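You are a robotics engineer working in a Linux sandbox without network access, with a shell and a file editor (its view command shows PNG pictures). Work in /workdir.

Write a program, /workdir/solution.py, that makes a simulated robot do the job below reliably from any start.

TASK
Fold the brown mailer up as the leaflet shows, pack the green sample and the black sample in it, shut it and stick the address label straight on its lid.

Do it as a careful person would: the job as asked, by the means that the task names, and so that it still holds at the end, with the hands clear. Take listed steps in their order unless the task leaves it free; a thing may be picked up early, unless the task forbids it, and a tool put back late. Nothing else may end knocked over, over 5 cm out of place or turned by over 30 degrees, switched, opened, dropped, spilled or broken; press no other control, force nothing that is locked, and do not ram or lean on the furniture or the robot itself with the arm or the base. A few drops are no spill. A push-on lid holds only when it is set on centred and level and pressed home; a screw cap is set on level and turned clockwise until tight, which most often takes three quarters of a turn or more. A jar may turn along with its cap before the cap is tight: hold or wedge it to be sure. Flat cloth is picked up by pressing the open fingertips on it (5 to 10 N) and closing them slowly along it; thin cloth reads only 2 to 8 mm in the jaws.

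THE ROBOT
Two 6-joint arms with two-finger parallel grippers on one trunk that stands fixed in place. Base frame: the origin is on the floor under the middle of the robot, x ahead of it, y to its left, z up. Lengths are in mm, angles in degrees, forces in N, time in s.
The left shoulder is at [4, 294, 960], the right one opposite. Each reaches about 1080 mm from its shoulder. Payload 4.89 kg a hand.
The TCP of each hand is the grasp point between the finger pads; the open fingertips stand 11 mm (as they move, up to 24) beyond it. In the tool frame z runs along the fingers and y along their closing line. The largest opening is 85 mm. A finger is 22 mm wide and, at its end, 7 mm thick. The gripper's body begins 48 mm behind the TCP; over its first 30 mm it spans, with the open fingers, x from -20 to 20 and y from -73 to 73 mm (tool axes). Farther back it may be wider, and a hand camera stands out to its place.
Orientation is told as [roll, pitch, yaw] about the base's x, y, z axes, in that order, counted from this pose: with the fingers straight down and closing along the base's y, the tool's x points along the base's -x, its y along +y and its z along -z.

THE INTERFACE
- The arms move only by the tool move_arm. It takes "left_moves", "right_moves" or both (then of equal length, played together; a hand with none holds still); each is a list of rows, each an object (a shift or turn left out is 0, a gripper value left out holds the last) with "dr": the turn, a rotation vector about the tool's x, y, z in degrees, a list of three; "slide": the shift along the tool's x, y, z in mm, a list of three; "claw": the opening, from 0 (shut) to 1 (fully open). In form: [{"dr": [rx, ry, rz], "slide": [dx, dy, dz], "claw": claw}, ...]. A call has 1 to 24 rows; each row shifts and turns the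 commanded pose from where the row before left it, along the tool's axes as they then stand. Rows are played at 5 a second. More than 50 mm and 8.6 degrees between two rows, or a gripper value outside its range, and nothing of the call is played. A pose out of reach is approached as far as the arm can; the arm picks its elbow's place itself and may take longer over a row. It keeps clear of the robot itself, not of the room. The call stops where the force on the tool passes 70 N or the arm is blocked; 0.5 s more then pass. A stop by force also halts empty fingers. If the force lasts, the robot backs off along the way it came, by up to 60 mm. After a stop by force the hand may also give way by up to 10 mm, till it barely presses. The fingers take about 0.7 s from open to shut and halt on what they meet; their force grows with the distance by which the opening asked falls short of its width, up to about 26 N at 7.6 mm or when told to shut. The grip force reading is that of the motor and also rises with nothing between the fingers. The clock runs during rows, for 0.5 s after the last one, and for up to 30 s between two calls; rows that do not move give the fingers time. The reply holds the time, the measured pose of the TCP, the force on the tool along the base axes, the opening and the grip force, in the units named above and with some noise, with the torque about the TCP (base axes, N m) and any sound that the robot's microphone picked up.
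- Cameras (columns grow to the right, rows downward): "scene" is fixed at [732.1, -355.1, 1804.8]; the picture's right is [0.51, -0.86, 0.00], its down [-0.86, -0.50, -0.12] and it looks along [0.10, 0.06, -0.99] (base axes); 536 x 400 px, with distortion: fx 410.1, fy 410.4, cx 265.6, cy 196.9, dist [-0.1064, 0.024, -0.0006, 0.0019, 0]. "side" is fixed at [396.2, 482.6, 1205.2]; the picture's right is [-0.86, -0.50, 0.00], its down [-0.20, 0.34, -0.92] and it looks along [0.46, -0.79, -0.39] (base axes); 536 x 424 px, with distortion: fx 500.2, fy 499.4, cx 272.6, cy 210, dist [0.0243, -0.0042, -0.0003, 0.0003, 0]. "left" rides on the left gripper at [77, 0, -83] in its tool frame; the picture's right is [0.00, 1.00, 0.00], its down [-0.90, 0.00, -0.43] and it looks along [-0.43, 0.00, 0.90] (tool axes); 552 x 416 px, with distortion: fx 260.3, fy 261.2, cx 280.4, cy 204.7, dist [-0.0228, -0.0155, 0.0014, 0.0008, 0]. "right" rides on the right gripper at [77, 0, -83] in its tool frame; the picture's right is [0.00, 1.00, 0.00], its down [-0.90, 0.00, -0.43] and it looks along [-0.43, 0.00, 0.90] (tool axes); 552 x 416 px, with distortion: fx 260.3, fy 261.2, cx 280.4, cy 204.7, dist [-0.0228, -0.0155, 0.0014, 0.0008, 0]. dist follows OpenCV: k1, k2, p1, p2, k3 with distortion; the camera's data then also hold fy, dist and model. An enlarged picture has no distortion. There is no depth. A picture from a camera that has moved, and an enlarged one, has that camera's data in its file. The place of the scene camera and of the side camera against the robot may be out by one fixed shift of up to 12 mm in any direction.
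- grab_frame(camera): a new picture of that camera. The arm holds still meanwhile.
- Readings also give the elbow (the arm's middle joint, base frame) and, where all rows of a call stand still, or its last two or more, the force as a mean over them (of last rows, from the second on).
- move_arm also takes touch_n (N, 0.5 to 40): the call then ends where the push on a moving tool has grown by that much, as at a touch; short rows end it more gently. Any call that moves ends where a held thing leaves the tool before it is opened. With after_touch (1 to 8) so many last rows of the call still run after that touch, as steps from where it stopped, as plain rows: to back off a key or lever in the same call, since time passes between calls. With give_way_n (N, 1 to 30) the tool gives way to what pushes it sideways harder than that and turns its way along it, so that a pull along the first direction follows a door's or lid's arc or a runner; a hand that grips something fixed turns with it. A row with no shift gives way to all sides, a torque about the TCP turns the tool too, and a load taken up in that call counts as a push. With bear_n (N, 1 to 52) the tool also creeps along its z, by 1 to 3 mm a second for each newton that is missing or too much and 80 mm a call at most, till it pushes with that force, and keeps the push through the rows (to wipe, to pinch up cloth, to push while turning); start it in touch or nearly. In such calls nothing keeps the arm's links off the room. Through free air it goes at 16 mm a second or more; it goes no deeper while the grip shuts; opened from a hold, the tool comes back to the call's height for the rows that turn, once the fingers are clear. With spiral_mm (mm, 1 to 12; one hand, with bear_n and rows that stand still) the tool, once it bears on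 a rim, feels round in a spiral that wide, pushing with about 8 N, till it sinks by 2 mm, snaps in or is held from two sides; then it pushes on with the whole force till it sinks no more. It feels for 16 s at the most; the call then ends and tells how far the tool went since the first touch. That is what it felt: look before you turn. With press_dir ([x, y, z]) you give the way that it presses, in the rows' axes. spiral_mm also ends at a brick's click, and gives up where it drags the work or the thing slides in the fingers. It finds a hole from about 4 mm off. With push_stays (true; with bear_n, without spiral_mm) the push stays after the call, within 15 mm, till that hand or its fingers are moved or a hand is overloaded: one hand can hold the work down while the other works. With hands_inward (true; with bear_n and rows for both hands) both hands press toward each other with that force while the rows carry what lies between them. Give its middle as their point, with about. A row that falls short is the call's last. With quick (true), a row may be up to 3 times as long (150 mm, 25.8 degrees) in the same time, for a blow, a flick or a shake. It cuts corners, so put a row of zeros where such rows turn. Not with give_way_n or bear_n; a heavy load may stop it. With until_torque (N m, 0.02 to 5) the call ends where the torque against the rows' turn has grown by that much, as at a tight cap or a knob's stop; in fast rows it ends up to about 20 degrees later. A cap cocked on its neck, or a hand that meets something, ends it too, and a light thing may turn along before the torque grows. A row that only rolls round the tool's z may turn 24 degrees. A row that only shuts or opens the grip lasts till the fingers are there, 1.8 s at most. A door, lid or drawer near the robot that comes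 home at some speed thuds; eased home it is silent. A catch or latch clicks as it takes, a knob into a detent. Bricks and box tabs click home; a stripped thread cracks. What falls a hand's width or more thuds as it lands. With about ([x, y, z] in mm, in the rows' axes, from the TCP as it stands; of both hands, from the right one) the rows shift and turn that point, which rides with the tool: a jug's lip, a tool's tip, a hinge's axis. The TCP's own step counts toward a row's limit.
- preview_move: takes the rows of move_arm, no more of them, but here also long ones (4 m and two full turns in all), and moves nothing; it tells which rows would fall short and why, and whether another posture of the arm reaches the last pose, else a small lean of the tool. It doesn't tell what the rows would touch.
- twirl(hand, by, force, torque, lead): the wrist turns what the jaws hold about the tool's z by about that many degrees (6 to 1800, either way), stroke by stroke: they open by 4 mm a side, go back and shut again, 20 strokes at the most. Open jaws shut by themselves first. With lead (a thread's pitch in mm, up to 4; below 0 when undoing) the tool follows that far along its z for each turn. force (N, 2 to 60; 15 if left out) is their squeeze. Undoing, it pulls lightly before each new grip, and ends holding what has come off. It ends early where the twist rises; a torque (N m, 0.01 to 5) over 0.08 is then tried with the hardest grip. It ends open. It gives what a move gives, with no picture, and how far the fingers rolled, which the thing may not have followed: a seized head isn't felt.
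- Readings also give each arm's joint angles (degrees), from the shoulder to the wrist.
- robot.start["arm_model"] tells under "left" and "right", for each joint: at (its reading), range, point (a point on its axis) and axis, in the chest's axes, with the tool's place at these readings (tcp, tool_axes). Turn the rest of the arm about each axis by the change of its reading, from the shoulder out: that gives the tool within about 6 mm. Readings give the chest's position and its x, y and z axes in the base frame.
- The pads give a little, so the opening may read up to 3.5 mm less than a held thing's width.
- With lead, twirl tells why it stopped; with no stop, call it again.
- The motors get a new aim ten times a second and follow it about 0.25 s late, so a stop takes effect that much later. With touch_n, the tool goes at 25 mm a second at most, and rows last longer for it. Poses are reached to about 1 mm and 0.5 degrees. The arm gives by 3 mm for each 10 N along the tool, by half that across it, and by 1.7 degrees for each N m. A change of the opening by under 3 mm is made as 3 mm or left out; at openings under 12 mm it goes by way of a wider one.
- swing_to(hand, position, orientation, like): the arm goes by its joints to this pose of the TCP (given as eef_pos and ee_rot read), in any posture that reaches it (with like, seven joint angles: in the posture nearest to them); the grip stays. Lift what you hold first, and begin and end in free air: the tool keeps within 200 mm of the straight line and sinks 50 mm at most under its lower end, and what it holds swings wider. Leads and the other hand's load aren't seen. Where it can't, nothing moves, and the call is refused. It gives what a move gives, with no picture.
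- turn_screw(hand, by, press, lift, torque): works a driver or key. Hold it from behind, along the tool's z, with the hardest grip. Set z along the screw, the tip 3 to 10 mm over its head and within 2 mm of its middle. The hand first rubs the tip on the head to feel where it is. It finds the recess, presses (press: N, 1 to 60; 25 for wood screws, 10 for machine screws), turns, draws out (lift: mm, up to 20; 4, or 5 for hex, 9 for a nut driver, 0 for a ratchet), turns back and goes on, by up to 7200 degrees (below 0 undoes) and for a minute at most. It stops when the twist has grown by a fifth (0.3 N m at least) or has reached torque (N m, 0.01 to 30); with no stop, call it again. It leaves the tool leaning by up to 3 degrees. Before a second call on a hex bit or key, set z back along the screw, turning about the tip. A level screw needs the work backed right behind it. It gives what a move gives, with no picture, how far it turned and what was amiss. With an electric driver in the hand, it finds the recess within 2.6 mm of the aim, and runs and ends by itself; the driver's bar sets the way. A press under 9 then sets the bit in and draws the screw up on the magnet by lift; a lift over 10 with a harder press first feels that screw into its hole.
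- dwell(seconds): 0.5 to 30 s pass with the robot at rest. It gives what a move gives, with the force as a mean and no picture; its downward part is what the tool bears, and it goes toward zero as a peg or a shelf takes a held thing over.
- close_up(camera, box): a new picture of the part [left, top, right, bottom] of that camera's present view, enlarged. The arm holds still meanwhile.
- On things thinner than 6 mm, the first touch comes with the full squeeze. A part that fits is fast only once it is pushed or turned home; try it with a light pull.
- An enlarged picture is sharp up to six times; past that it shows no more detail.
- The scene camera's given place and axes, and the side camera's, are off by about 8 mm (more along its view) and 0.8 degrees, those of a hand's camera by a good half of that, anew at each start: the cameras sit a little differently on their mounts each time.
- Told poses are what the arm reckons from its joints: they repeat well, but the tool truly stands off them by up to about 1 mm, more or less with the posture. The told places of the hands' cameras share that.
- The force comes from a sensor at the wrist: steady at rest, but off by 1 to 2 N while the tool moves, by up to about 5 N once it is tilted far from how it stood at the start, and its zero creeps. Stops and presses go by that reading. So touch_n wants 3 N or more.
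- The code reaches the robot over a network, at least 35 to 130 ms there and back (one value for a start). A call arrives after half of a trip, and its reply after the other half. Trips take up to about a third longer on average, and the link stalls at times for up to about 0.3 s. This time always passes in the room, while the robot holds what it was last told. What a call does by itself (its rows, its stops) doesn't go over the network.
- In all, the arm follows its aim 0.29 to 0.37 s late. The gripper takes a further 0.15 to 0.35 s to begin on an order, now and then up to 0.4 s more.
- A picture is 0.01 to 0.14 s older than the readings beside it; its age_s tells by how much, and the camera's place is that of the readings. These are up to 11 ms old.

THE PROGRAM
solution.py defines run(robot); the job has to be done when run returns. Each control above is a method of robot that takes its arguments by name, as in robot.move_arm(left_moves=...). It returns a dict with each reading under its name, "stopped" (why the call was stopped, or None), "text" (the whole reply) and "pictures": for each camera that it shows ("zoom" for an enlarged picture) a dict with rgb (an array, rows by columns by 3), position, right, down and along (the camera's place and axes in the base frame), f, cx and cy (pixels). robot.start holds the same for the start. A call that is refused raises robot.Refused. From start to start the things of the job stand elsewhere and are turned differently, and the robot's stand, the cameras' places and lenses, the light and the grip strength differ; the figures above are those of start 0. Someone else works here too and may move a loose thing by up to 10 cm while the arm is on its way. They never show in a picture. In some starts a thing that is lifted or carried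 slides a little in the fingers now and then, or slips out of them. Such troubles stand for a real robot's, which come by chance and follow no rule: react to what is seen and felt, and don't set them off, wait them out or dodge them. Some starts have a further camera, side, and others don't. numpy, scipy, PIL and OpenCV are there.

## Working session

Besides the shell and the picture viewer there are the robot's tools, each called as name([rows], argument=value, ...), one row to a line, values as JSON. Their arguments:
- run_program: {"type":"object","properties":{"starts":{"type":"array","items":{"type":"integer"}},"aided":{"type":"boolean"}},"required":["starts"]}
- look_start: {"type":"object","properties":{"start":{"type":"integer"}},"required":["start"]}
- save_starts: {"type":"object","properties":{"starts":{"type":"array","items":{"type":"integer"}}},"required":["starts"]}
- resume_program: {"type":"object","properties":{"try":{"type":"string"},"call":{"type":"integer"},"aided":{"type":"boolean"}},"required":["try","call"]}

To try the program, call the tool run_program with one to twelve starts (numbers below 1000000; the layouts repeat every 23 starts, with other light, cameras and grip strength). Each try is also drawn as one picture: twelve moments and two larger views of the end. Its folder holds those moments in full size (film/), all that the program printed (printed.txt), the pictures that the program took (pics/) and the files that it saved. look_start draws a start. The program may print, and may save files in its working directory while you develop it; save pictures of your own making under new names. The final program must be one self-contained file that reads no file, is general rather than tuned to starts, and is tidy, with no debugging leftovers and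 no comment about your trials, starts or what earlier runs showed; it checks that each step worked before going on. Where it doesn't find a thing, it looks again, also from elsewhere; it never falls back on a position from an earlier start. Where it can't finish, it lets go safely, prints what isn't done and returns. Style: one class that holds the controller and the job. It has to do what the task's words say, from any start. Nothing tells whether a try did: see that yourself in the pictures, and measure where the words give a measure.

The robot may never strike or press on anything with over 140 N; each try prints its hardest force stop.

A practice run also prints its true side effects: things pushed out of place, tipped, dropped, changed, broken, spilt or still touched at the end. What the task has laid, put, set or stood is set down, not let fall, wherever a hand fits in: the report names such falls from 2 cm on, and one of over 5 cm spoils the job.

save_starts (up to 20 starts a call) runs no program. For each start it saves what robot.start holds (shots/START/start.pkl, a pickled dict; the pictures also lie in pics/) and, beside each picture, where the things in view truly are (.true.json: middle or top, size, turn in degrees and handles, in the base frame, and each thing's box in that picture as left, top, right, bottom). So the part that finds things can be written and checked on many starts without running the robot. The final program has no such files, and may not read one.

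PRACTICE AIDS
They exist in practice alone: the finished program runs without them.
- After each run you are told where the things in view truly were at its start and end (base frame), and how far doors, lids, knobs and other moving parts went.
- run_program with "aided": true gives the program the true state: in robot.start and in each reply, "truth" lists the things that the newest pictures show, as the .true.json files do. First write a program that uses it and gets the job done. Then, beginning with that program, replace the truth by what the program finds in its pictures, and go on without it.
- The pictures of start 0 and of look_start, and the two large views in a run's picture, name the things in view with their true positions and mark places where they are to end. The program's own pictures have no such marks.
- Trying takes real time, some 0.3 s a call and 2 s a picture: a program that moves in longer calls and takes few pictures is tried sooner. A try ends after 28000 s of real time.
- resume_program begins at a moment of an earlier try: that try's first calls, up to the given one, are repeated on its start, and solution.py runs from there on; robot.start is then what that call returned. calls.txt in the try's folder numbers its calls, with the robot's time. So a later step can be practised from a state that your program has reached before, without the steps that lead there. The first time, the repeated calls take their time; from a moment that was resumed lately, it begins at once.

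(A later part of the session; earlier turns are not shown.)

```bash
cd /workdir; cat src/c_vision.py src/dev.py src/x.py; cat dev/off.py dev/t1.py
```

```text
    def sample(self, image, pixels, outside=0.0):
        pixels = pixels.astype(np.float32)
        return cv2.remap(image, pixels[..., 0], pixels[..., 1], cv2.INTER_LINEAR, borderValue=(outside,) * 4)

    def clear(self, view, points):
        """Which points lie within the picture and are not hidden by the robot."""
        place, axes = self.eye(view)
        pixels = self.project(view, points)
        seen = ((pixels > 3) & (pixels < np.array(view["rgb"].shape[1::-1]) - 4)).all(-1) & ((points - place) @ axes[2] > 20)
        rays = points - place
        length = np.linalg.norm(rays, axis=-1, keepdims=True)
        balls = view["robot"][np.linalg.norm(view["robot"][:, :3] - place, axis=1) > view["robot"][:, 3] + 15]
        centres = balls[:, :3] - place
        ahead = rays / length @ centres.T
        return seen & ~((ahead > 0) & (ahead < length + balls[:, 3]) & ((centres ** 2).sum(1) - ahead ** 2 < balls[:, 3] ** 2)).any(-1)

    def grid(self, xs, ys, height=0.0):
        return np.stack([*np.meshgrid(xs, ys, indexing="ij"), np.full((len(xs), len(ys)), self.table + height)], -1)

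    def develop(self, view):
        """Adds the picture's warmth (log red over blue), greenness and lightness, all against the table's grey."""
        red, green, blue = cv2.split(np.log(cv2.GaussianBlur(view["rgb"].astype(np.float32), (0, 0), 0.7) + 3))
        tones = cv2.merge([red - blue, green - red, green])
        points = self.grid(np.arange(660, 930, 10), np.arange(-700, 120, 10))
        table = self.sample(tones, self.project(view, points))[self.clear(view, points)]
        if view["camera"] not in self.grey:
            plain = table[abs(table[:, 0] - np.percentile(table[:, 0], 30)) < 0.08]
            self.grey[view["camera"]] = np.median(plain, 0)
        view["warmth"], view["green"], view["light"] = cv2.split(tones - self.grey[view["camera"]])
        return view

    # ------------------------------------------------------------------ the mailer's shape

    def frames(self, state):
        """The axes and origin of each panel's mid-plane in the base frame."""
        frames = {}
        for name, (parent, point, axis, _) in PANELS.items():
            if parent is None:
                frames[name] = turn(Z, state["yaw"]), np.array([state["x"], state["y"], self.table + HALF_CARD])
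            else:
                axes, origin = frames[parent]
                fold = turn(axis, state[name])
                frames[name] = axes @ fold, origin + axes @ (point - fold @ point)
        return frames

    def solids(self, state):
        """The corners of each panel."""
        return [np.r_[RIMS[name][0] + HALF_CARD * Z, RIMS[name][0] - HALF_CARD * Z] @ axes.T + origin
                for name, (axes, origin) in self.frames(state).items()]

    def rim_points(self, state):
        """Points on the panels' rims, with the direction along the rim, outward and across the card."""
        parts = []
        for name, (axes, origin) in self.frames(state).items():
            part = RIMS[name][1] @ axes.T
            part[:, 0] += origin
            parts.append(np.concatenate([part, np.broadcast_to(axes[:, 2], (len(part), 1, 3))], 1))
        return np.concatenate(parts)

    @staticmethod
    def paint(polygons, shape):
        mask = np.zeros(shape, np.uint8)
        for polygon in polygons:
            cv2.fillConvexPoly(mask, cv2.convexHull(np.clip(polygon * 16, -1e6, 1e6).astype(np.int32)), 1, shift=4)
        return mask

    def silhouette(self, view, state, reach):
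        """The rim points on the mailer's outline in a picture: index, which face, pixel and outward normal."""
        points, along, outward, across = self.rim_points(state).transpose(1, 0, 2)
        middle = self.project(view, points)
        tangent = self.project(view, points + along) - middle
        normal = tangent[:, ::-1] * (1, -1) / (np.linalg.norm(tangent, axis=1, keepdims=True) + 1e-9)
        normal *= np.sign(((self.project(view, points + outward) - middle) * normal).sum(1, keepdims=True))
        face = np.sign(((self.project(view, points + across) - middle) * normal).sum(1, keepdims=True))
        pixels = self.project(view, points + face * HALF_CARD * across)
        mask = self.paint([self.project(view, solid) * 2 for solid in self.solids(state)], np.array(view["rgb"].shape[:2]) * 2)
        offsets = np.array([-2, 1, 2.5, 4, reach / 2 + 4])[:, None]
        cover = self.sample(mask, 2 * (pixels[:, None] + offsets * normal[:, None]))
        index = np.flatnonzero((cover[:, 0] > 0) & (cover[:, 1:].max(1) == 0) & self.clear(view, points))
        return index, face[index], pixels[index], normal[index]

    def steps_down(self, image, pixels, normals, reach):
        """Where an image falls most along each normal within reach (pixels), and by how much."""
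        offsets = np.arange(-reach - 3, reach + 3.1, 0.5)
        profile = self.sample(image, pixels[:, None] + offsets[:, None] * normals[:, None], np.nan)
        kernel = np.float32([[1] * 6 + [0] + [-1] * 6]) / 6
        fall = np.nan_to_num(cv2.filter2D(np.nan_to_num(profile), -1, kernel))[:, 6:-6]
        best = np.clip((fall * (1 - 0.3 * (offsets[6:-6] / reach) ** 2)).argmax(1), 1, fall.shape[1] - 2)
        before, peak, after = (fall[np.arange(len(best)), best + i] for i in (-1, 0, 1))
        fine = np.clip(0.5 * (after - before) / np.maximum(2 * peak - before - after, 1e-6), -1, 1)
        return (best + fine) / 2 - reach, np.where(np.isnan(profile).any(1), 0, peak)

    def outline_offsets(self, view, state, reach):
        index, face, pixels, normals = self.silhouette(view, state, reach)
        if not len(index):
            return index, face, pixels, normals, np.zeros(0), np.zeros(0, bool)
        offsets, fall = self.steps_down(np.clip(view["warmth"], 0, 0.5), pixels, normals, reach)
        return index, face, pixels, normals, offsets, fall > 0.1

    def match(self, view, state, within=2.0):
        """How many outline points are in view, and the share of them that the picture bears out."""
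        *_, offsets, found = self.outline_offsets(view, state, within + 3)
        return len(found), (found & (abs(offsets) < within)).sum() / max(len(found), 1)

    def fit(self, views, state, spread, mounts=()):
        """Fits the outline to the pictures. Spread gives the free items of the state and how far
        each may be off; mounts names the cameras whose mounts are fitted too, with the table's height."""
        state, keys = dict(state), list(spread)
        sigma = np.r_[list(spread.values()), [10.0] * bool(mounts), [8, 8, 8, 0.8, 0.8, 0.8] * len(mounts)]

        def get():
            return np.concatenate([[state[key] for key in keys], [self.table] * bool(mounts), *(self.mount[c] for c in mounts)])

        def put(values):
            state.update(zip(keys, values))
            for i, camera in enumerate(mounts):
                self.table, self.mount[camera] = values[len(keys)], values[len(keys) + 1 + 6 * i:][:6]

        def pixels(edges):
            points = self.rim_points(state)
            return np.concatenate([self.project(view, points[index, 0] + face * HALF_CARD * points[index, 3])
                                   for view, (index, face, *_) in zip(views, edges)])

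        prior = get()
        for reach in (14, 14, 9, 6, 4, 3, 3):
            edges = [self.outline_offsets(view, state, reach) for view in views]
            start, normals, offsets, found = (np.concatenate([edge[i] for edge in edges]) for i in (2, 3, 4, 5))
            values, slopes = get(), []
            for change in np.eye(len(values)) * 0.05:
                put(values + change)
                slopes.append(((pixels(edges) - start) * normals).sum(1) / 0.05)
            slopes, step = np.array(slopes).T, np.zeros(len(values))
            for scale in (reach, reach / 2, reach / 4, reach / 4):
                weight = found / (1 + ((offsets - slopes @ step) / scale) ** 2) ** 2 / 4
                step = np.linalg.solve(slopes.T * weight @ slopes + np.diag(sigma ** -2),
                                       slopes.T * weight @ offsets + (prior - values) / sigma ** 2)
            put(values + step)
        return state

    def cardness(self, view):
        return np.clip((view["warmth"] - 0.33) * 10, -1, 1)

    def search(self, view, state, span):
        """The place and turn (within span of the last) at which the mailer best covers the card in an overhead picture."""
        cell, half = 4, 68
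        xs, ys = np.arange(300, 1300, cell), np.arange(-1000, 400, cell)
        points = self.grid(xs, ys)
        card = self.sample(self.cardness(view), self.project(view, points)) * self.clear(view, points)
        eye, best = self.eye(view)[0], (-np.inf,)
        for yaw in state["yaw"] + np.arange(-span, span + 1, 4):
            shadows = [eye + (solid - eye) * (eye[2] - self.table) / (eye[2] - solid[:, 2:]) for solid in self.solids({**state, "yaw": yaw})]
            mask = self.paint([((s[:, :2] - (state["x"], state["y"])) / cell + half)[:, ::-1] for s in shadows], (2 * half + 1,) * 2)
            ring = cv2.dilate(mask, np.ones((9, 9), np.uint8)) - mask
            score = cv2.matchTemplate(card.astype(np.float32), mask.astype(np.float32) - ring, cv2.TM_CCORR)
            i, j = np.unravel_index(score.argmax(), score.shape)
            best = max(best, (score[i, j], xs[i + half], ys[j + half], yaw))
        return {**state, "x": best[1], "y": best[2], "yaw": best[3]}



# ================= development only =================
import builtins, pickle
_log = open('log.txt', 'w')
np.set_printoptions(precision=1, suppress=True, linewidth=200)
def print(*a): builtins.print(*a, file=_log, flush=True)
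class Dev(MailerJob):
    def __init__(s, robot):
        s.truth = {}; s.views = []; super().__init__(robot); s.take(robot.start)
    def take(s, rep):
        if rep.get('truth'):
            t = rep['truth']; t = t['things'] if isinstance(t, dict) else t
            s.seen = {x['name'].replace('brown mailer ', ''): x for x in t}; s.truth.update(s.seen)
    def call(s, control, **k):
        rep = super().call(control, **k); s.take(rep)
        extra = [l for l in rep['text'].split('\n') if l and not l.startswith(('t:', 'left_', 'right_', 'chest', 'truth')) and 'joints allow' not in l]
        if extra and control != 'close_up': print('  text:', ' | '.join(extra)[:300])
        return rep
    def picture(s, camera, points=None):
        v = super().picture(camera, points); v['truth'] = dict(getattr(s, 'seen', {})); s.views.append(v); return v
def run(robot):
    s=Dev(robot)
    s.stand_aside();print(s.reply['right_joint angles'],s.reply['left_joint angles'])
    s.picture('scene',np.array([[x,y,730.] for x in(540,1050) for y in(180,-850)]))
    T=np.array(s.truth['brown mailer']['centre'],float);T+=turn(Z,s.truth['brown mailer']['yaw'])@[0,50,0]
    s.picture('scene',T+np.array([[x,y,0] for x in(-200,200) for y in(-200,200)]))
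    s.picture('left');s.picture('right')
    for hand,views in(('right',((5,180,-50),(30,180,0),(25,130,50))),):
        for tilt,az,roll in views:
            d=-np.array([sin(tilt)*cos(az),sin(tilt)*sin(az),cos(tilt)])
            R=aim(d,-X)@turn(Z,roll)
            try: s.move(hand,(T-d*250,R),wait=1)
            except RuntimeError as e: print(e)
            print(hand,s.reply[hand+'_joint angles']);s.picture(hand)
        s.stand_aside()
    pickle.dump(s.views,open('views.pkl','wb'))
"""offline harness: J() gives a job object with no robot"""
import pickle,glob,sys,cv2,time,os
os.chdir('/workdir');sys.path.insert(0,'/workdir/tmp');from mont import mont
src=''.join(open(f).read() for f in sorted(glob.glob('/workdir/src/[a-d]*.py'),key=lambda f:os.path.basename(f).replace('a_','a1_').replace('c_','c1_').replace('d_','d1_').replace('b_','b1_')) if not f.endswith('dev.py'))
exec(src)
np.set_printoptions(precision=2,suppress=True,linewidth=200)
class FakeStart:
    start=pickle.load(open('/workdir/shots/19/start.pkl','rb'))
def J(): return MailerJob(FakeStart)
FLAT={**{n:0. for n in PANELS if n!='floor'},'x':750.,'y':-350.,'yaw':-90.}
def overlay(j,v,state,k=2,reach=3):
    im=cv2.resize(np.ascontiguousarray(v['rgb'][:,:,::-1]),None,fx=k,fy=k,interpolation=cv2.INTER_CUBIC)
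    idx,face,px,n,off,found=j.outline_offsets(v,state,reach)
    for p,o,f in zip(px,off,found): cv2.circle(im,tuple(((p+.5)*k*4-2).astype(int)),5,(0,255,0) if f and abs(o)<1 else (0,255,255) if f else (0,0,255),-1,cv2.LINE_AA,2)
    return im
exec(open('/workdir/dev/off.py').read())
res=[]
for d in sorted(glob.glob('runs/040*')):
    V=pickle.load(open(d+'/views.pkl','rb'));T={}
    for v in V: T.update(v['truth'])
    j=J();V=[j.develop(v) for v in V];t=time.time()
    s=j.search(V[0],FLAT,180);print(d,'search',s['x'],s['y'],s['yaw'],'%.2f'%(time.time()-t),T['brown mailer']['centre'],T['brown mailer']['yaw'])
    P={'x':20,'y':20,'yaw':5}
    s=j.fit([V[1]],s,P);print('  scene',np.array([s[k] for k in P]))
    s=j.fit([V[1]]+V[4:],s,P,['scene','right']);s=j.fit([V[1]]+V[4:],s,P,['scene','right'])
    print('  cal',np.array([s[k] for k in P]),'%.2f'%j.table,j.mount['scene'],j.mount['right'],[ '%d %.2f'%j.match(v,s) for v in V],'%.2f'%(time.time()-t))
    res.append((j,V,s))
j,V,s=res[0]
cv2.imwrite('tmp/a.png',np.hstack([overlay(j,V[1],s)[:792],overlay(j,V[4],s)[:792]]))
```

```bash
cd /workdir; cat dev/base.py
```

```text
import numpy as np, cv2, pickle, time
from scipy.spatial.transform import Rotation as Rot
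np.set_printoptions(precision=1,suppress=True,linewidth=200)
import builtins
_log=open('log.txt','w')
def print(*a): builtins.print(*a,file=_log,flush=True)
DOWN=np.diag([-1.,1.,-1.])
def rot(axis,deg):
    a=np.array({'x':[1,0,0],'y':[0,1,0],'z':[0,0,1]}[axis] if isinstance(axis,str) else axis,float)
    return Rot.from_rotvec(a/np.linalg.norm(a)*np.radians(deg)).as_matrix()
def tip_len(opening):
    s=(opening/2-5.7)/57.5
    return 11+57.5*(np.sqrt(1-s*s)-0.768)
class Quit(Exception): pass
class Dev:
    def __init__(s,robot):
        s.r=robot;s.last=robot.start;s.truth={};s.cmd={};s.claw={};s.n=0;s.log=[]
        s.take(robot.start)
        for h in('left','right'): s.cmd[h]=s.pose(h);s.claw[h]=min(1,max(0,s.last[h+'_opening']/85))
    def take(s,rep):
        if 'left_eef_pos' in rep: s.last=rep
        if rep.get('truth'):
            t=rep['truth']; t=t['things'] if isinstance(t,dict) else t
            s.seen={x['name'].replace('brown mailer ','') :x for x in t}
            s.truth.update(s.seen)
        return rep
    def pose(s,h):
        return np.array(s.last[h+'_eef_pos'],float),Rot.from_euler('xyz',s.last[h+'_ee_rot'],degrees=True).as_matrix()@DOWN
    def force(s,h): return np.array(s.last[h+'_ft_force'])
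    def path(s,step=40,turn=8,hold=0,opts={},**ways):
        n=len(next(iter(ways.values())))
        rows={h:[] for h in ways};cur={h:s.cmd[h] for h in ways};poses={h:[] for h in ways}
        for i in range(n):
            k=1
            for h,w in ways.items():
                p,R=cur[h];q,Q=w[i][:2]
                k=max(k,int(np.ceil(np.linalg.norm(q-p)/step-1e-6)),int(np.ceil(np.degrees(Rot.from_matrix(R.T@Q).magnitude())/turn-1e-6)))
            for h,w in ways.items():
                p,R=cur[h];q,Q=w[i][:2];q=np.array(q,float);rv=Rot.from_matrix(R.T@Q).as_rotvec()/k;d=(q-p)/k
                c0=s.claw[h];c1=w[i][2]/85 if len(w[i])>2 and w[i][2] is not None else c0
                for j in range(k):
                    row={'dr':np.degrees(rv).tolist(),'slide':(R.T@d).tolist()}
                    if c1!=c0: row['claw']=float(np.clip(c0+(c1-c0)*(j+1)/k,0,1))
                    rows[h].append(row);R=R@Rot.from_rotvec(rv).as_matrix();p=p+d;poses[h].append((p,R))
                s.claw[h]=c1;cur[h]=(p,R)
        for h in ways:
            rows[h]+=[{'dr':[0,0,0],'slide':[0,0,0]}]*hold;poses[h]+=[cur[h]]*hold
        N=len(next(iter(rows.values())))
        for a in range(0,N,24):
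            rep=s.take(s.r.move_arm(**{h+'_moves':rows[h][a:a+24] for h in ways},**opts));s.n+=1
            for h in ways: s.cmd[h]=poses[h][min(a+23,N-1)]
            extra=[l for l in rep['text'].split('\n') if not l.startswith(('t:','left_','right_','chest','truth')) and 'joints allow' not in l]
            if extra: print('  text:',' | '.join(extra)[:400])
            for h in ways:
                if not rep['stopped'] and not opts and np.linalg.norm(s.pose(h)[0]-s.cmd[h][0])>30: s.st(h,'SHORT');print(s.last[h+'_joint angles']);raise Quit()
            if rep['stopped'] or opts:
                for h in ways: s.cmd[h]=s.pose(h)
            if rep['stopped']:
                if 'blocked' in rep['stopped']: raise Quit()
                return rep
        return rep
    def go(s,h,p,R=None,o=None,step=40,turn=8,hold=0,**opts):
        return s.path(step=step,turn=turn,hold=hold,opts=opts,**{h:[(np.array(p,float),s.cmd[h][1] if R is None else R,o)]})
    def by(s,h,d,**k): return s.go(h,s.cmd[h][0]+np.array(d,float),**k)
    def grip(s,h,o):
        s.claw[h]=o/85
        return s.take(s.r.move_arm(**{h+'_moves':[{'claw':o/85}]}))
    def st(s,h,tag=''):
        p,R=s.pose(h);print(tag,'t',s.last['t'],h[0],'err',p-s.cmd[h][0],'F',s.force(h),'o',s.last[h+'_opening'])
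    def pic(s,cam,name=None):
        p=s.take(s.r.grab_frame(camera=cam))['pictures'][cam]
        if name: s.save(p,name)
        return p
    def save(s,p,name):
        cv2.imwrite(name+'.png',p['rgb'][:,:,::-1]);pickle.dump(p,open(name+'.pkl','wb'))
    def proj(s,p,X):
        d=np.atleast_2d(X)-p['position'];c=np.stack([d@p['right'],d@p['down'],d@p['along']],1)
        K=np.array([[p['f'],0,p['cx']],[0,p.get('fy',p['f']),p['cy']],[0,0,1]])
        return cv2.projectPoints(c,np.zeros(3),np.zeros(3),K,np.array(p.get('dist',np.zeros(5)),float))[0][:,0]
    def zoom(s,cam,X,size,name=None):
        p=s.r.start['pictures'].get(cam) if cam in('scene','side') else None
        if p is None:
            if not hasattr(s,'fixed'): s.fixed={}
            if cam in s.fixed: p=s.fixed[cam]
            else:
                p=s.pic(cam)
                if cam in('scene','side'): s.fixed[cam]=p
        c=s.proj(p,np.array(X,float))[0];r=size/2*p['f']/((np.array(X)-p['position'])@p['along'])
        H,W=p['rgb'].shape[:2]
        box=[int(max(0,c[0]-r)),int(max(0,c[1]-r*.75)),int(min(W-1,c[0]+r)),int(min(H-1,c[1]+r*.75))]
        z=s.take(s.r.close_up(camera=cam,box=box))['pictures']['zoom']
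        if name: s.save(z,name)
        return z
    def frame(s):
        m=s.truth['brown mailer'];s.o=np.array([m['centre'][0],m['centre'][1],730.]);s.M=rot('z',m['yaw'])
    def W(s,u,v,z): return s.o+s.M@np.array([u,v,z],float)
    def angles(s,tag=''):
        m=s.truth['brown mailer']
        print('   ',tag,'[%d %d %d yaw %d tilt %d]'%(*m['centre'],m['yaw'],m.get('tilt')),' '.join(''.join(w[0] for w in k.split()).upper()+'=%.0f'%v['now'] for k,v in sorted(s.seen.items()) if 'now' in v and abs(v['now'])>2))
def unit(v): v=np.array(v,float);return v/np.linalg.norm(v)
def tool(z,x):
    z=unit(z);x=np.array(x,float);x=unit(x-z*(x@z));return np.stack([x,np.cross(z,x),z],1)
class Arm:
    def __init__(s,m,chest):
        keep=[0,1,3,4,5,6]
        s.at=np.array(m['at'])[keep];s.lim=np.array(m['range'])[keep];s.pt=np.array(m['point'])[keep]+chest;s.ax=np.array(m['axis'])[keep]
        s.ax/=np.linalg.norm(s.ax,axis=1)[:,None];s.tcp=np.array(m['tcp'])+chest;s.R=np.array(m['tool_axes']).T
    def fk(s,q):
        R=np.eye(3);t=np.zeros(3);P=[];A=[]
        for a,p,d in zip(s.ax,s.pt,np.radians(q-s.at)):
            P.append(R@p+t);A.append(R@a)
            K=np.array([[0,-a[2],a[1]],[a[2],0,-a[0]],[-a[1],a[0],0]]);Q=np.eye(3)+np.sin(d)*K+(1-np.cos(d))*K@K
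            t=t+R@(p-Q@p);R=R@Q
        return R@s.tcp+t,R@s.R,np.array(P),np.array(A)
    def ik(s,p,R,q):
        q=np.array(q,float)
        for i in range(60):
            x,Q,P,A=s.fk(q);e=np.r_[p-x,200*cv2.Rodrigues(R@Q.T)[0].ravel()]
            if np.linalg.norm(e)<.3: return q,0.
            J=np.r_[np.cross(A,x-P).T,200*A.T];d=np.linalg.solve(J.T@J+100*np.eye(6),J.T@e)
            q+=np.degrees(d*min(1,.3/np.abs(d).max()))
        return q,np.linalg.norm(e)
```

```bash
cd /workdir; cat dev/m.py; cat dev/r_label.py
```

```text
X_,Y_,Z_=np.eye(3)
TZ=730.;EDGE=610.
class Job(Dev):
    def tips(s,h,way,**k):
        """way: (tip,R,opening)"""
        out=[];o=s.claw[h]*85
        for w in way:
            o=w[2] if len(w)>2 and w[2] is not None else o
            out.append((np.array(w[0],float)-w[1][:,2]*tip_len(o),w[1],o))
        step=k.pop('step',40);turn=k.pop('turn',8);hold=k.pop('hold',0)
        return s.path(step=step,turn=turn,hold=hold,opts=k,**{h:out})
    def tip(s,h): p,R=s.cmd[h];return p+R[:,2]*tip_len(s.claw[h]*85)
    def look(s):
        s.frame()
    def shift(s,side,poses):
        s.look();h='right'
        def fork(o,M,u,z,op): return (o+M@np.array([side*u,0,z]),tool(-Z_,-side*M[:,0]),op)
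        s.tips(h,[fork(s.o,s.M,188,60,85)])
        s.tips(h,[fork(s.o,s.M,188,10,85),fork(s.o,s.M,188,1,85)],step=20,hold=1);s.st(h,'down')
        s.tips(h,[fork(s.o,s.M,188,1.5,81),fork(s.o,s.M,188,1,77)],hold=3);s.st(h,'forked');s.angles()
        s.tips(h,[fork(s.o,s.M,180,.6,77)],step=4,hold=1);s.st(h,'wedged');s.angles()
        o,yaw=s.o,s.truth['brown mailer']['yaw']
        for x,y,a in poses:
            n=int(max(abs(a-yaw)/5,np.hypot(x-o[0],y-o[1])/12))+1
            s.tips(h,[fork(o+(np.array([x,y,TZ])-o)*t,rot('z',yaw+(a-yaw)*t),180,.6,77) for t in np.arange(1,n+1)/n],hold=1,step=30)
            o,yaw=np.array([x,y,TZ]),a;s.st(h,'moved');s.angles(str((x,y,a)))
        M=rot('z',yaw)
        s.tips(h,[fork(o,M,181,1.5,85)],hold=3)
        s.tips(h,[fork(o,M,181,80,85)]);s.angles('released')
    def home(s,h):
        s.go(h,[520,200 if h=='left' else -450,980],DOWN)
    def press(s,h,P,R,F=38):
        s.tips(h,[(P+Z_*8,R,0)],hold=2);f0=s.force(h)
        s.tips(h,[(P-Z_*F/2.4+[-3,0,0],R)],step=6,hold=2);f=s.force(h)-f0
        s.by(h,[f[0]/3,f[1]/3,0],hold=2);s.st(h,'hold')
    def lean(s,side,l,fw=0,x=None):
        U,V=s.M[:,0],s.M[:,1]
        return tool(-side*U*np.tan(np.radians(l))+V*np.tan(np.radians(fw))-Z_,-V if x is None else x)
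    def wall(s,back):
        s.look();sg=1 if back else -1
        A=-sg*s.M[:,1];B=-np.cross(Z_,A);H=s.W(0,sg*41.5,1.45)
        def push(th,b=50,r=47):
            ph=np.radians(np.clip(th-32,15,78));t=np.radians(th)
            R=tool(A*np.cos(ph)-Z_*np.sin(ph),-A*np.sin(ph)-Z_*np.cos(ph))
            d=-A*np.cos(t)+Z_*np.sin(t);n=A*np.sin(t)+Z_*np.cos(t)
            return H+B*b+d*r-n*1.45-R[:,0]*11,R,0
        def push(th,b=50,r=47):
            ph=np.radians(np.clip(th-32,15,78));t=np.radians(th)
            R=tool(A*np.cos(ph)-Z_*np.sin(ph),-A*np.sin(ph)-Z_*np.cos(ph))
            d=-A*np.cos(t)+Z_*np.sin(t);n=A*np.sin(t)+Z_*np.cos(t)
            return H+B*b+d*r-n*1.45+R[:,0]*11,R,0
        l=np.radians(40);RL=tool(-B*np.sin(l)-Z_*np.cos(l),-A)
        P=H+A*55+B*(134-7.5*np.cos(l))+Z_*(1.45+7.5*np.sin(l))
        s.tips('right',[(P+Z_*100,RL,0)]);s.press('right',P,RL)
        p0,R0,_=push(0)
        if back: way=[(p0-B*250-A*20+Z_*120,R0,0),(p0-B*250-A*10-Z_*95,R0),(p0-A*10-Z_*95,R0)]
        else: way=[(p0-A*40+Z_*120,R0,0),(p0-A*35-Z_*15,R0),(p0-Z_*15,R0)]
        s.tips('left',way)
        s.tips('left',[(p0-Z_*10,R0),push(0)],step=15)
        s.tips('left',[push(t) for t in np.linspace(0,135,21)[1:]],hold=2);s.st('left','135');s.angles()
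        f0=s.force('left')
        for th in range(140,171,4):
            s.tips('left',[push(th)],hold=2);s.st('left',str(th));s.angles()
            if np.linalg.norm(s.force('left')-f0)>6: break
        s.take(s.r.dwell(seconds=6));s.angles('held')
        s.tips('left',[push(t) for t in np.linspace(th,80,10)[1:]]+[(push(80)[0]-A*60+Z_*40,push(80)[1])]);s.angles('free')
        s.tips('right',[(P+Z_*10,RL),(P+Z_*80+B*60,RL)],step=20)
        s.angles('done')
    def hold(s,side):
        s.look();h='left' if side>0 else 'right'
        RH=s.lean(-side,12,8);P=s.W(-side*5,4,4.5);s.held=(h,P,RH,side)
        s.tips(h,[(s.W(-side*120,-40,150),RH,0),(P-RH[:,2]*100,RH)]);s.press(h,P,RH,32)
    def unhold(s):
        h,P,RH,side=s.held
        s.tips(h,[(P-RH[:,2]*10,RH),(P-RH[:,2]*100,RH),(s.W(-side*170,-40,150),RH)],step=25)
    def ears(s,side):
        s.look();U,V=s.M[:,0],s.M[:,1]
        F='right' if side>0 else 'left'
        for f in(1,-1):
            def ear(a,rho=27):
                t=np.radians(a);d=side*U*np.cos(t)+f*V*np.sin(t);n=-side*U*np.sin(t)+f*V*np.cos(t)
                return s.W(side*79.9,-f*45,13.5)+rho*d-n*(1.45+5*abs(np.sin(t))+11*abs(np.cos(t))),s.lean(side,48,0 if f>0 else np.interp(a,[45,120],[0,8])),0
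            p,R,_=ear(0)
            s.tips(F,[(s.W(side*175,-f*73,60),R,0),(s.W(side*135,-f*73,16),R),(p-f*V*15,R)])
            s.tips(F,[ear(a) for a in np.linspace(0,158,12)],hold=12);s.st(F,'ear');s.angles()
            s.tips(F,[ear(a) for a in (135,110,90,70)]+[(s.W(side*140,-f*21,25),R),(s.W(side*175,-f*21,60),R)]);s.angles('free')
        s.tips(F,[(s.W(side*200,-40,120),R)])
    def outer(s,side):
        s.look();U,V=s.M[:,0],s.M[:,1];F='right' if side>0 else 'left';tag=F[0]
        R=tool(V*np.cos(np.radians(40))-Z_*np.sin(np.radians(40)),-Z_)
        def under(th,r=46):
            t=np.radians(th);return s.W(side*(83.3+r*np.cos(t)+9*np.sin(t)),-34,1.45+r*np.sin(t)-13*np.cos(t)),R,0
        s.tips(F,[(s.W(side*150,-80,90),R,0),(s.W(side*135,-70,-28),R),(s.W(side*130,-34,-28),R)])
        s.tips(F,[under(t) for t in np.linspace(0,36,5)],step=12,hold=1);s.st(F,'up');s.pic(F,tag+'half');s.angles()
        s.tips(F,[under(t) for t in np.linspace(43,84,6)],step=12,hold=8);s.st(F,'up');s.pic(F,tag+'up');s.angles()
        s.tips(F,[under(t) for t in (70,55,40)]+[(under(38)[0]-V*40,R),(s.W(side*200,-80,100),R)],step=25);s.angles('free')
    def seize(s,side):
        s.look();U,V=s.M[:,0],s.M[:,1];h='left' if side>0 else 'right'
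        RH=s.lean(-side,22,0,-side*U);G=s.W(-side*10,-41.5,30);s.held=(h,G,RH,side)
        s.tips(h,[(G-RH[:,2]*110-V*5,RH,50),(G-V*5,RH,50)],step=30)
        s.tips(h,[(G-V*5,RH,20),(G,RH,0)],hold=5);s.st(h,'grip');s.angles()
    def slide(s,x,y):
        h,G,RH,side=s.held;M=rot('z',-90);Q=M@s.M.T;o=np.array([x,y,TZ])
        G=o+Q@(G-s.o);RH=Q@RH;s.o=o;s.M=M;s.held=(h,G,RH,side)
        s.tips(h,[(G,RH)],step=10,hold=1);s.angles('slid')
    def unseize(s):
        h,G,RH,side=s.held
        s.tips(h,[(G,RH,30)],hold=4)
        s.tips(h,[(G-RH[:,2]*110,RH)])
    def inner(s,side):
        s.look();U,V=s.M[:,0],s.M[:,1];F='right' if side>0 else 'left';tag=F[0]
        def two(lo,up):
            lo=s.W(side*lo[0],-6,lo[1]);up=s.W(side*up[0],-6,up[1]);y=unit(lo-up)
            return (lo+up)/2,tool(np.cross(V,y)*side,-V),np.linalg.norm(lo-up)
        s.tips(F,[two((245,55),(213,100)),two((225,25),(193,70))]);s.pic(F,tag+'ready');s.angles('ready')
        s.tips(F,[two((165,25),(133,70)),two((135,28),(103,73))],step=12);s.angles('a')
        s.tips(F,[two((107,43),(75,88))],step=12);s.angles('b')
        s.tips(F,[two((86,45),(55,90))],step=8);s.angles('c')
        s.tips(F,[two((84.8,30),(35,89))],step=6,hold=2);s.st(F,'65');s.pic(F,tag+'65');s.angles()
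        if s.truth[F+' inner wall']['now']<0: raise Quit()
        for b,lo,up in ((90,(84.8,28),(28,66)),(115,(84.8,22),(31,40)),(140,(84.8,15),(43,22)),(160,(84.8,11),(58,12.5)),(180,(84.8,10),(75,10))):
            rep=s.tips(F,[two(lo,up)],step=5,hold=3);s.st(F,str(b));s.pic(F,tag+str(b));s.angles()
        p,R,_=two((84.8,10),(75,10))
        s.tips(F,[(p,R,0)],hold=5);s.st(F,'shut');s.angles()
        s.tips(F,[(p,R,30)],hold=4);s.st(F,'open');s.angles()
        s.tips(F,[(p+Z_*70,R),(s.W(side*170,-40,150),R)],step=20);s.angles()
    def reheld(s,h,side): s.held=(h,s.tip(h),s.cmd[h][1],side);s.claw[h]=0
    def seat(s,side):
        s.look();h='right' if side>0 else 'left';R=s.lean(side,10,8)
        s.tips(h,[(s.W(side*100,-20,130),R,0),(s.W(side*80,-5,70),R)],hold=2)
        s.tips(h,[(s.W(side*80,-5,55),R)],step=4,hold=2);s.st(h,'seat')
        s.tips(h,[(s.W(side*80,-5,100),R,0),(s.W(side*170,-40,150),R)]);s.angles()
    def carry(s,h,P,R,o,Q,S,via=[]):
        s.tips(h,[(v,S) for v in via[:s.n2]]+[(P+Z_*110,R,85),(P+Z_*25,R)]);s.tips(h,[(P+Z_*2,R)],step=10,hold=2);s.st(h,'over')
        s.grip(h,o-10);s.st(h,'gripped');s.claw[h]=(o-10)/85
        L=tip_len(o)
        s.path(**{h:[(P-R[:,2]*L+Z_*110,R)]+[(v,S) for v in via]+[(Q-S[:,2]*L+Z_*110,S)]})
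        s.path(step=15,hold=2,**{h:[(Q-S[:,2]*L,S)]});s.st(h,'set')
        s.grip(h,min(85,o+6));s.by(h,[0,0,110],step=25)
    def pack(s):
        h='left';T=tool([np.sin(.2),0,-np.cos(.2)],-X_)
        s.n2=0;b=s.truth['black sample'];Q=rot('z',b['yaw']-180)
        if b['centre'][0]>900: s.carry(h,np.r_[b['centre'][:2],TZ+5],Q@T,54,np.array([690,100,TZ+5]),rot('z',-90)@T)
        for i,n in enumerate(('green sample','black sample')):
            s.pic('scene');s.look();b=s.truth[n];print(b)
            Q=rot('z',(b['yaw']-90+100)%180-100)
            s.carry(h,np.r_[b['centre'][:2],TZ+5],Q@T,80,s.W(0,0,2.9+17*i+5),s.M@rot('z',90)@T,[s.W(-230,-10,135)]);s.angles(n);s.n2=1
        s.by(h,[-60,0,60]);s.home(h)
    def backwall(s):
        s.look();U,V=s.M[:,0],s.M[:,1];R=tool(-U*.9-V*.7-Z_*.9,Z_)
        s.tips('right',[(s.W(190,120,130),R,0),(s.W(55,85,45),R),(s.W(50,66,45),R)],hold=2);s.st('right','behind')
        for v in (60,56,52,48,44):
            s.tips('right',[(s.W(50,v,45),R)],hold=2);s.st('right',str(v));s.angles()
        s.tips('right',[(s.W(55,85,45),R),(s.W(190,120,130),R)]);s.pic('scene');s.angles()
    def wing(s,side,top=168):
        s.look();U,V=s.M[:,0],s.M[:,1];F='right' if side>0 else 'left';h='left' if side>0 else 'right'
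        RH=s.lean(-side,10,0,-side*U);G=s.W(-side*5,41.5,152);s.held=(h,G,RH,side)
        s.tips(h,[(s.W(-side*150,0,260),RH,85),(G-RH[:,2]*70+V*4,RH,85),(G+V*4,RH,85)],step=30)
        s.tips(h,[(G+V*3,RH,30),(G,RH,0)],hold=5);s.st(h,'grip');s.angles()
        s.by(h,[0,0,-3],hold=1);s.st(h,'load');s.angles()
        def at(W):
            t=np.radians(W);d=side*U*np.cos(t)-V*np.sin(t);n=-side*U*np.sin(t)-V*np.cos(t)
            return s.W(side*72,41.5,104)+40*d-n*(1.45+5*abs(np.sin(t))+11*abs(np.cos(t))),s.lean(side,45,np.interp(W,[45,120],[0,12])),0
        p,R,_=at(0)
        s.tips(F,[(s.W(side*190,75,150),R,0),(p+V*20,R)])
        s.tips(F,[at(a) for a in np.linspace(0,top,14)],hold=14);s.st(F,'wing');s.st(h,'holder');s.angles()
        s.tips(F,[at(a) for a in (135,110,90,70)]+[(s.W(side*180,-10,150),R)]);s.angles('free')
    def untuck(s):
        h,G,RH,side=s.held
        s.tips(h,[(G,RH)]);s.tips(h,[(G,RH,40)],hold=4);s.tips(h,[(G-RH[:,2]*70,RH),(s.W(-side*190,30,230),RH)]);s.pic('scene');s.angles('let go')
    def apex(s,L):
        return s.W(0,41.5-79.5*np.sin(np.radians(L)),60.5+79.5*np.cos(np.radians(L)))
    def crease(s):
        h,G,RH,side=s.held;U,V=s.M[:,0],s.M[:,1];g=G-s.apex(0)
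        def at(L,a,out=0,o=None):
            Q=rot(U,a);return s.apex(L)+Q@(g-RH[:,2]*out)-Z_*2,Q@RH,o
        for L,a in ((-12,20),(-22,45),(-28,65),(-30,85)):
            s.tips(h,[at(L,a)],step=10,turn=5,hold=2);s.st(h,str(a));s.angles()
        s.take(s.r.dwell(seconds=3));s.zoom('side',s.W(0,0,90),400,'crease')
        s.tips(h,[at(-22,65),at(-12,57)],step=10,turn=5);s.angles()
        s.tips(h,[at(-12,57,0,30)],hold=4);s.tips(h,[at(-12,57,60)]);s.pic('scene');s.angles('creased')
    def vee(s,L,T,r1=35,r2=35):
        U,V=s.M[:,0],s.M[:,1];A=s.apex(L)
        d=lambda a:-V*np.sin(np.radians(a))+Z_*np.cos(np.radians(a))
        lo=A-r1*d(L)+1.45*d(L-90);up=A+r2*d(L+T)+1.45*d(L+T-90);y=unit(lo-up)
        return (lo+up)/2,tool(np.cross(y,U),U),min(85,np.linalg.norm(lo-up))
    def behind(s,L,r,tilt,o=85):
        U,V=s.M[:,0],s.M[:,1];d=lambda a:-V*np.sin(np.radians(a))+Z_*np.cos(np.radians(a))
        return s.apex(L)-r*d(L)+1.45*d(L-90)-d(-90-tilt)*o/2,tool(-d(-tilt),U),o
    def shut(s,Tmax):
        s.look();h='right';U,V=s.M[:,0],s.M[:,1]
        p,R,o=s.behind(-15,18,20)
        s.tips(h,[(s.W(170,0,240),R,85),(p+Z_*80,R),(p,R)]);s.st(h,'behind');s.angles()
        s.tips(h,[s.behind(L,20,t) for L,t in ((0,20),(20,24),(42,26))],step=12,hold=1);s.st(h,'pushed');s.angles()
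        for L,T,r1,r2 in ((42,55,24,42),(42,80,30,40),(42,100,35,38),(40,120,35,35))+(((35,145,35,35),(30,Tmax,35,35),(30,Tmax,35,35)) if Tmax>140 else ()):
            s.tips(h,[s.vee(L,T,r1,r2)],step=6,turn=5,hold=3);s.st(h,str((L,T)));s.angles()
        s.pic(h,'vee')
        for L,T,r1,r2 in ((48,122,35,32),(56,118,35,28),(64,112,35,24)):
            s.tips(h,[s.vee(L,T,r1,r2)],step=6,turn=5,hold=3);s.st(h,str((L,T)));s.angles()
        s.pic(h,'carry')
        s.tips(h,[s.behind(64,35,0,80)],hold=3);s.angles('opened')
        for L in (72,82,88,92,96):
            s.tips(h,[s.behind(L,30,0,80)],step=5,hold=2);s.st(h,str(L));s.angles()
        s.take(s.r.dwell(seconds=4))
        s.by(h,[0,0,15],step=4,hold=2);s.angles('up');s.by(h,[0,0,100]);s.unpin();s.home(h);s.take(s.r.dwell(seconds=3));s.pic('scene');s.angles('shut')
    def pin(s,side):
        s.look();h='right' if side>0 else 'left';U=s.M[:,0]
        R=s.lean(side,22,0,side*U);P=s.W(side*90,-5,61);s.pinned=(h,P,R,side)
        s.tips(h,[(s.W(side*170,-20,140),R,40),(P+side*U*8+Z_*25,R),(P+Z_*5,R)],hold=2);s.st(h,'above')
        s.tips(h,[(P-Z_*8-side*U*1.5,R)],step=3,hold=2);s.st(h,'pinned');s.angles()
    def unpin(s):
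        h,P,R,side=s.pinned
        s.tips(h,[(P+Z_*8,R),(P+Z_*60+side*s.M[:,0]*70,R)],step=15);s.home(h)
    def swing(s,h,p,R,seed):
        a=Arm(s.r.start['arm_model'][h],np.array(s.r.start['chest position'])) if 'arm_model' in s.r.start else None
        q=a.ik(p,R,seed)[0] if a else np.array(seed,float)
        rep=s.take(s.r.swing_to(hand=h,position=list(map(float,p)),orientation=Rot.from_matrix(R@DOWN).as_euler('xyz',degrees=True).tolist(),like=np.insert(q,2,0).tolist()))
        s.cmd[h]=(np.array(p,float),R);s.st(h,'swung');print(q,s.last[h+'_joint angles'],rep['stopped'])
    def peel(s,pitch=0,bite=12):
        h='right';l=s.truth['address label'];c=np.array(l['centre'],float);c[2]=805.5;Q=rot('z',l['yaw']+90);A=Q[:,0]
        R=Q@rot('y',pitch-90)@tool(-Z_,Y_);G=c-A*(20-bite)
        def show(t): s.st(h,t);s.zoom('side',c,140,t);s.pic(h,t+'h');print('   ',s.last[h+'_moment'],[(s.seen[k]['centre'],s.seen[k]['tilt']) for k in('address label','label feeder') if k in s.seen])
        s.swing(h,G-A*100+Z_*150,R,[-40,40,110,60,-50,-90])
        s.tips(h,[(G-A*50+Z_*50,R,26),(G-A*30,R,26)]);s.tips(h,[(G,R)],step=10,hold=2);show('a');print(s.last[h+'_joint angles'])
        s.tips(h,[(G,R,12),(G,R,0)],hold=6);show('b')
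        for d in (1,2,4,7,12,25):
            s.tips(h,[(G-A*d,R)],step=2,hold=2);show('p%d'%d)
def lpose(Q,phi,psi):
    A=Q[:,0];B=-Q[:,1]
    fall=B*np.cos(np.radians(phi))-Z_*np.sin(np.radians(phi))
    z=fall*np.cos(np.radians(psi))+A*np.sin(np.radians(psi));x=-fall*np.sin(np.radians(psi))+A*np.cos(np.radians(psi))
    return tool(z,-x)
def run(robot):
    s=Job(robot);s.pic('scene');s.frame()
    h='right';l=s.truth['address label'];c=np.array(l['centre'],float);c[2]=805.8;Q=rot('z',l['yaw']+90);A=Q[:,0];B=Q[:,1]
    R=lpose(Q,36,36)
    def show(t,cam='side'):
        s.pic(h);l=s.truth.get('address label')
        if cam=='side': s.zoom('side',l['centre'],170,t)
        elif cam: s.zoom(cam,s.W(20,0,70),200,t)
        print(t,'F',s.force(h),s.force('left'),'o',s.last[h+'_opening'],'tip',s.M.T@(s.tip(h)-s.o),[(s.M.T@(s.seen[k]['centre']-s.o),s.seen[k]['yaw'],s.seen[k]['tilt'],s.seen[k]['foot_top_z']) for k in('address label','brown mailer') if k in s.seen],s.seen.get('lid',{}).get('now'))
    G=c-A*10+B*29.5+Z_*2
    s.go('left',[480,250,1020],DOWN)
    s.tips(h,[(G-R[:,2]*60+Z_*100,R,28),(G-A*30+B*15,R,28)]);s.tips(h,[(G,R)],step=10,hold=2);show('a_open')
    s.tips(h,[(G,R,13)],hold=3);show('a_12')
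    s.tips(h,[(G+Z_*7-B,R)],step=3,hold=1);show('a_7')
    s.tips(h,[(G+Z_*8-B,R,0)],hold=5);show('b_shut')
    s.tips(h,[(G+Z_*35-B*8,R)],step=4,hold=2);show('d_35')
    s.tips(h,[(G+Z_*90-B*15,R)],step=10)
    Q=s.M@rot('z',90);R=lpose(Q,30,36);U,V=s.M[:,0],s.M[:,1]
    s.tips(h,[(s.W(2,-10,61+70),R)],step=20,hold=4);show('f_over','scene')
    for z in (42,30,16):
        s.tips(h,[(s.W(62.5-np.sqrt(71.5**2-z*z),-10,61+z),R)],step=3,hold=2);show('g_%d'%(50-z),'scene' if z<20 else None)
    RL=tool(U*.15-V*.12-Z_,V)
    s.tips('left',[(s.W(20,20,200),RL,0),(s.W(42,0,72),RL)]);s.st('left','over')
    s.tips('left',[(s.W(42,0,53),RL)],step=4,hold=2);show('h_a','scene')
    s.tips(h,[(s.tip(h),R,10)],hold=4);show('h_open','scene')
    t0=s.tip(h)
    for d in (2,4,7,12,30):
        s.tips(h,[(t0-unit(R[:,2]*[1,1,0])*d,R)],step=2,hold=2);show('i_%02d'%d,'scene' if d in(4,12) else None)
    s.by(h,[-40,0,60]);s.home(h);show('j_end','scene')
    for u in (55,25,5,-12):
        s.tips('left',[(s.tip('left')*[1,1,0]+Z_*(TZ+68),RL),(s.W(u,0,68),RL)],step=10);s.tips('left',[(s.W(u,0,53),RL)],step=4,hold=3);show(u,None)
    s.by('left',[0,0,100]);s.home('left');s.take(s.r.dwell(seconds=5));show('j_fin','scene');s.zoom('side',s.W(20,0,60),170,'k')
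```

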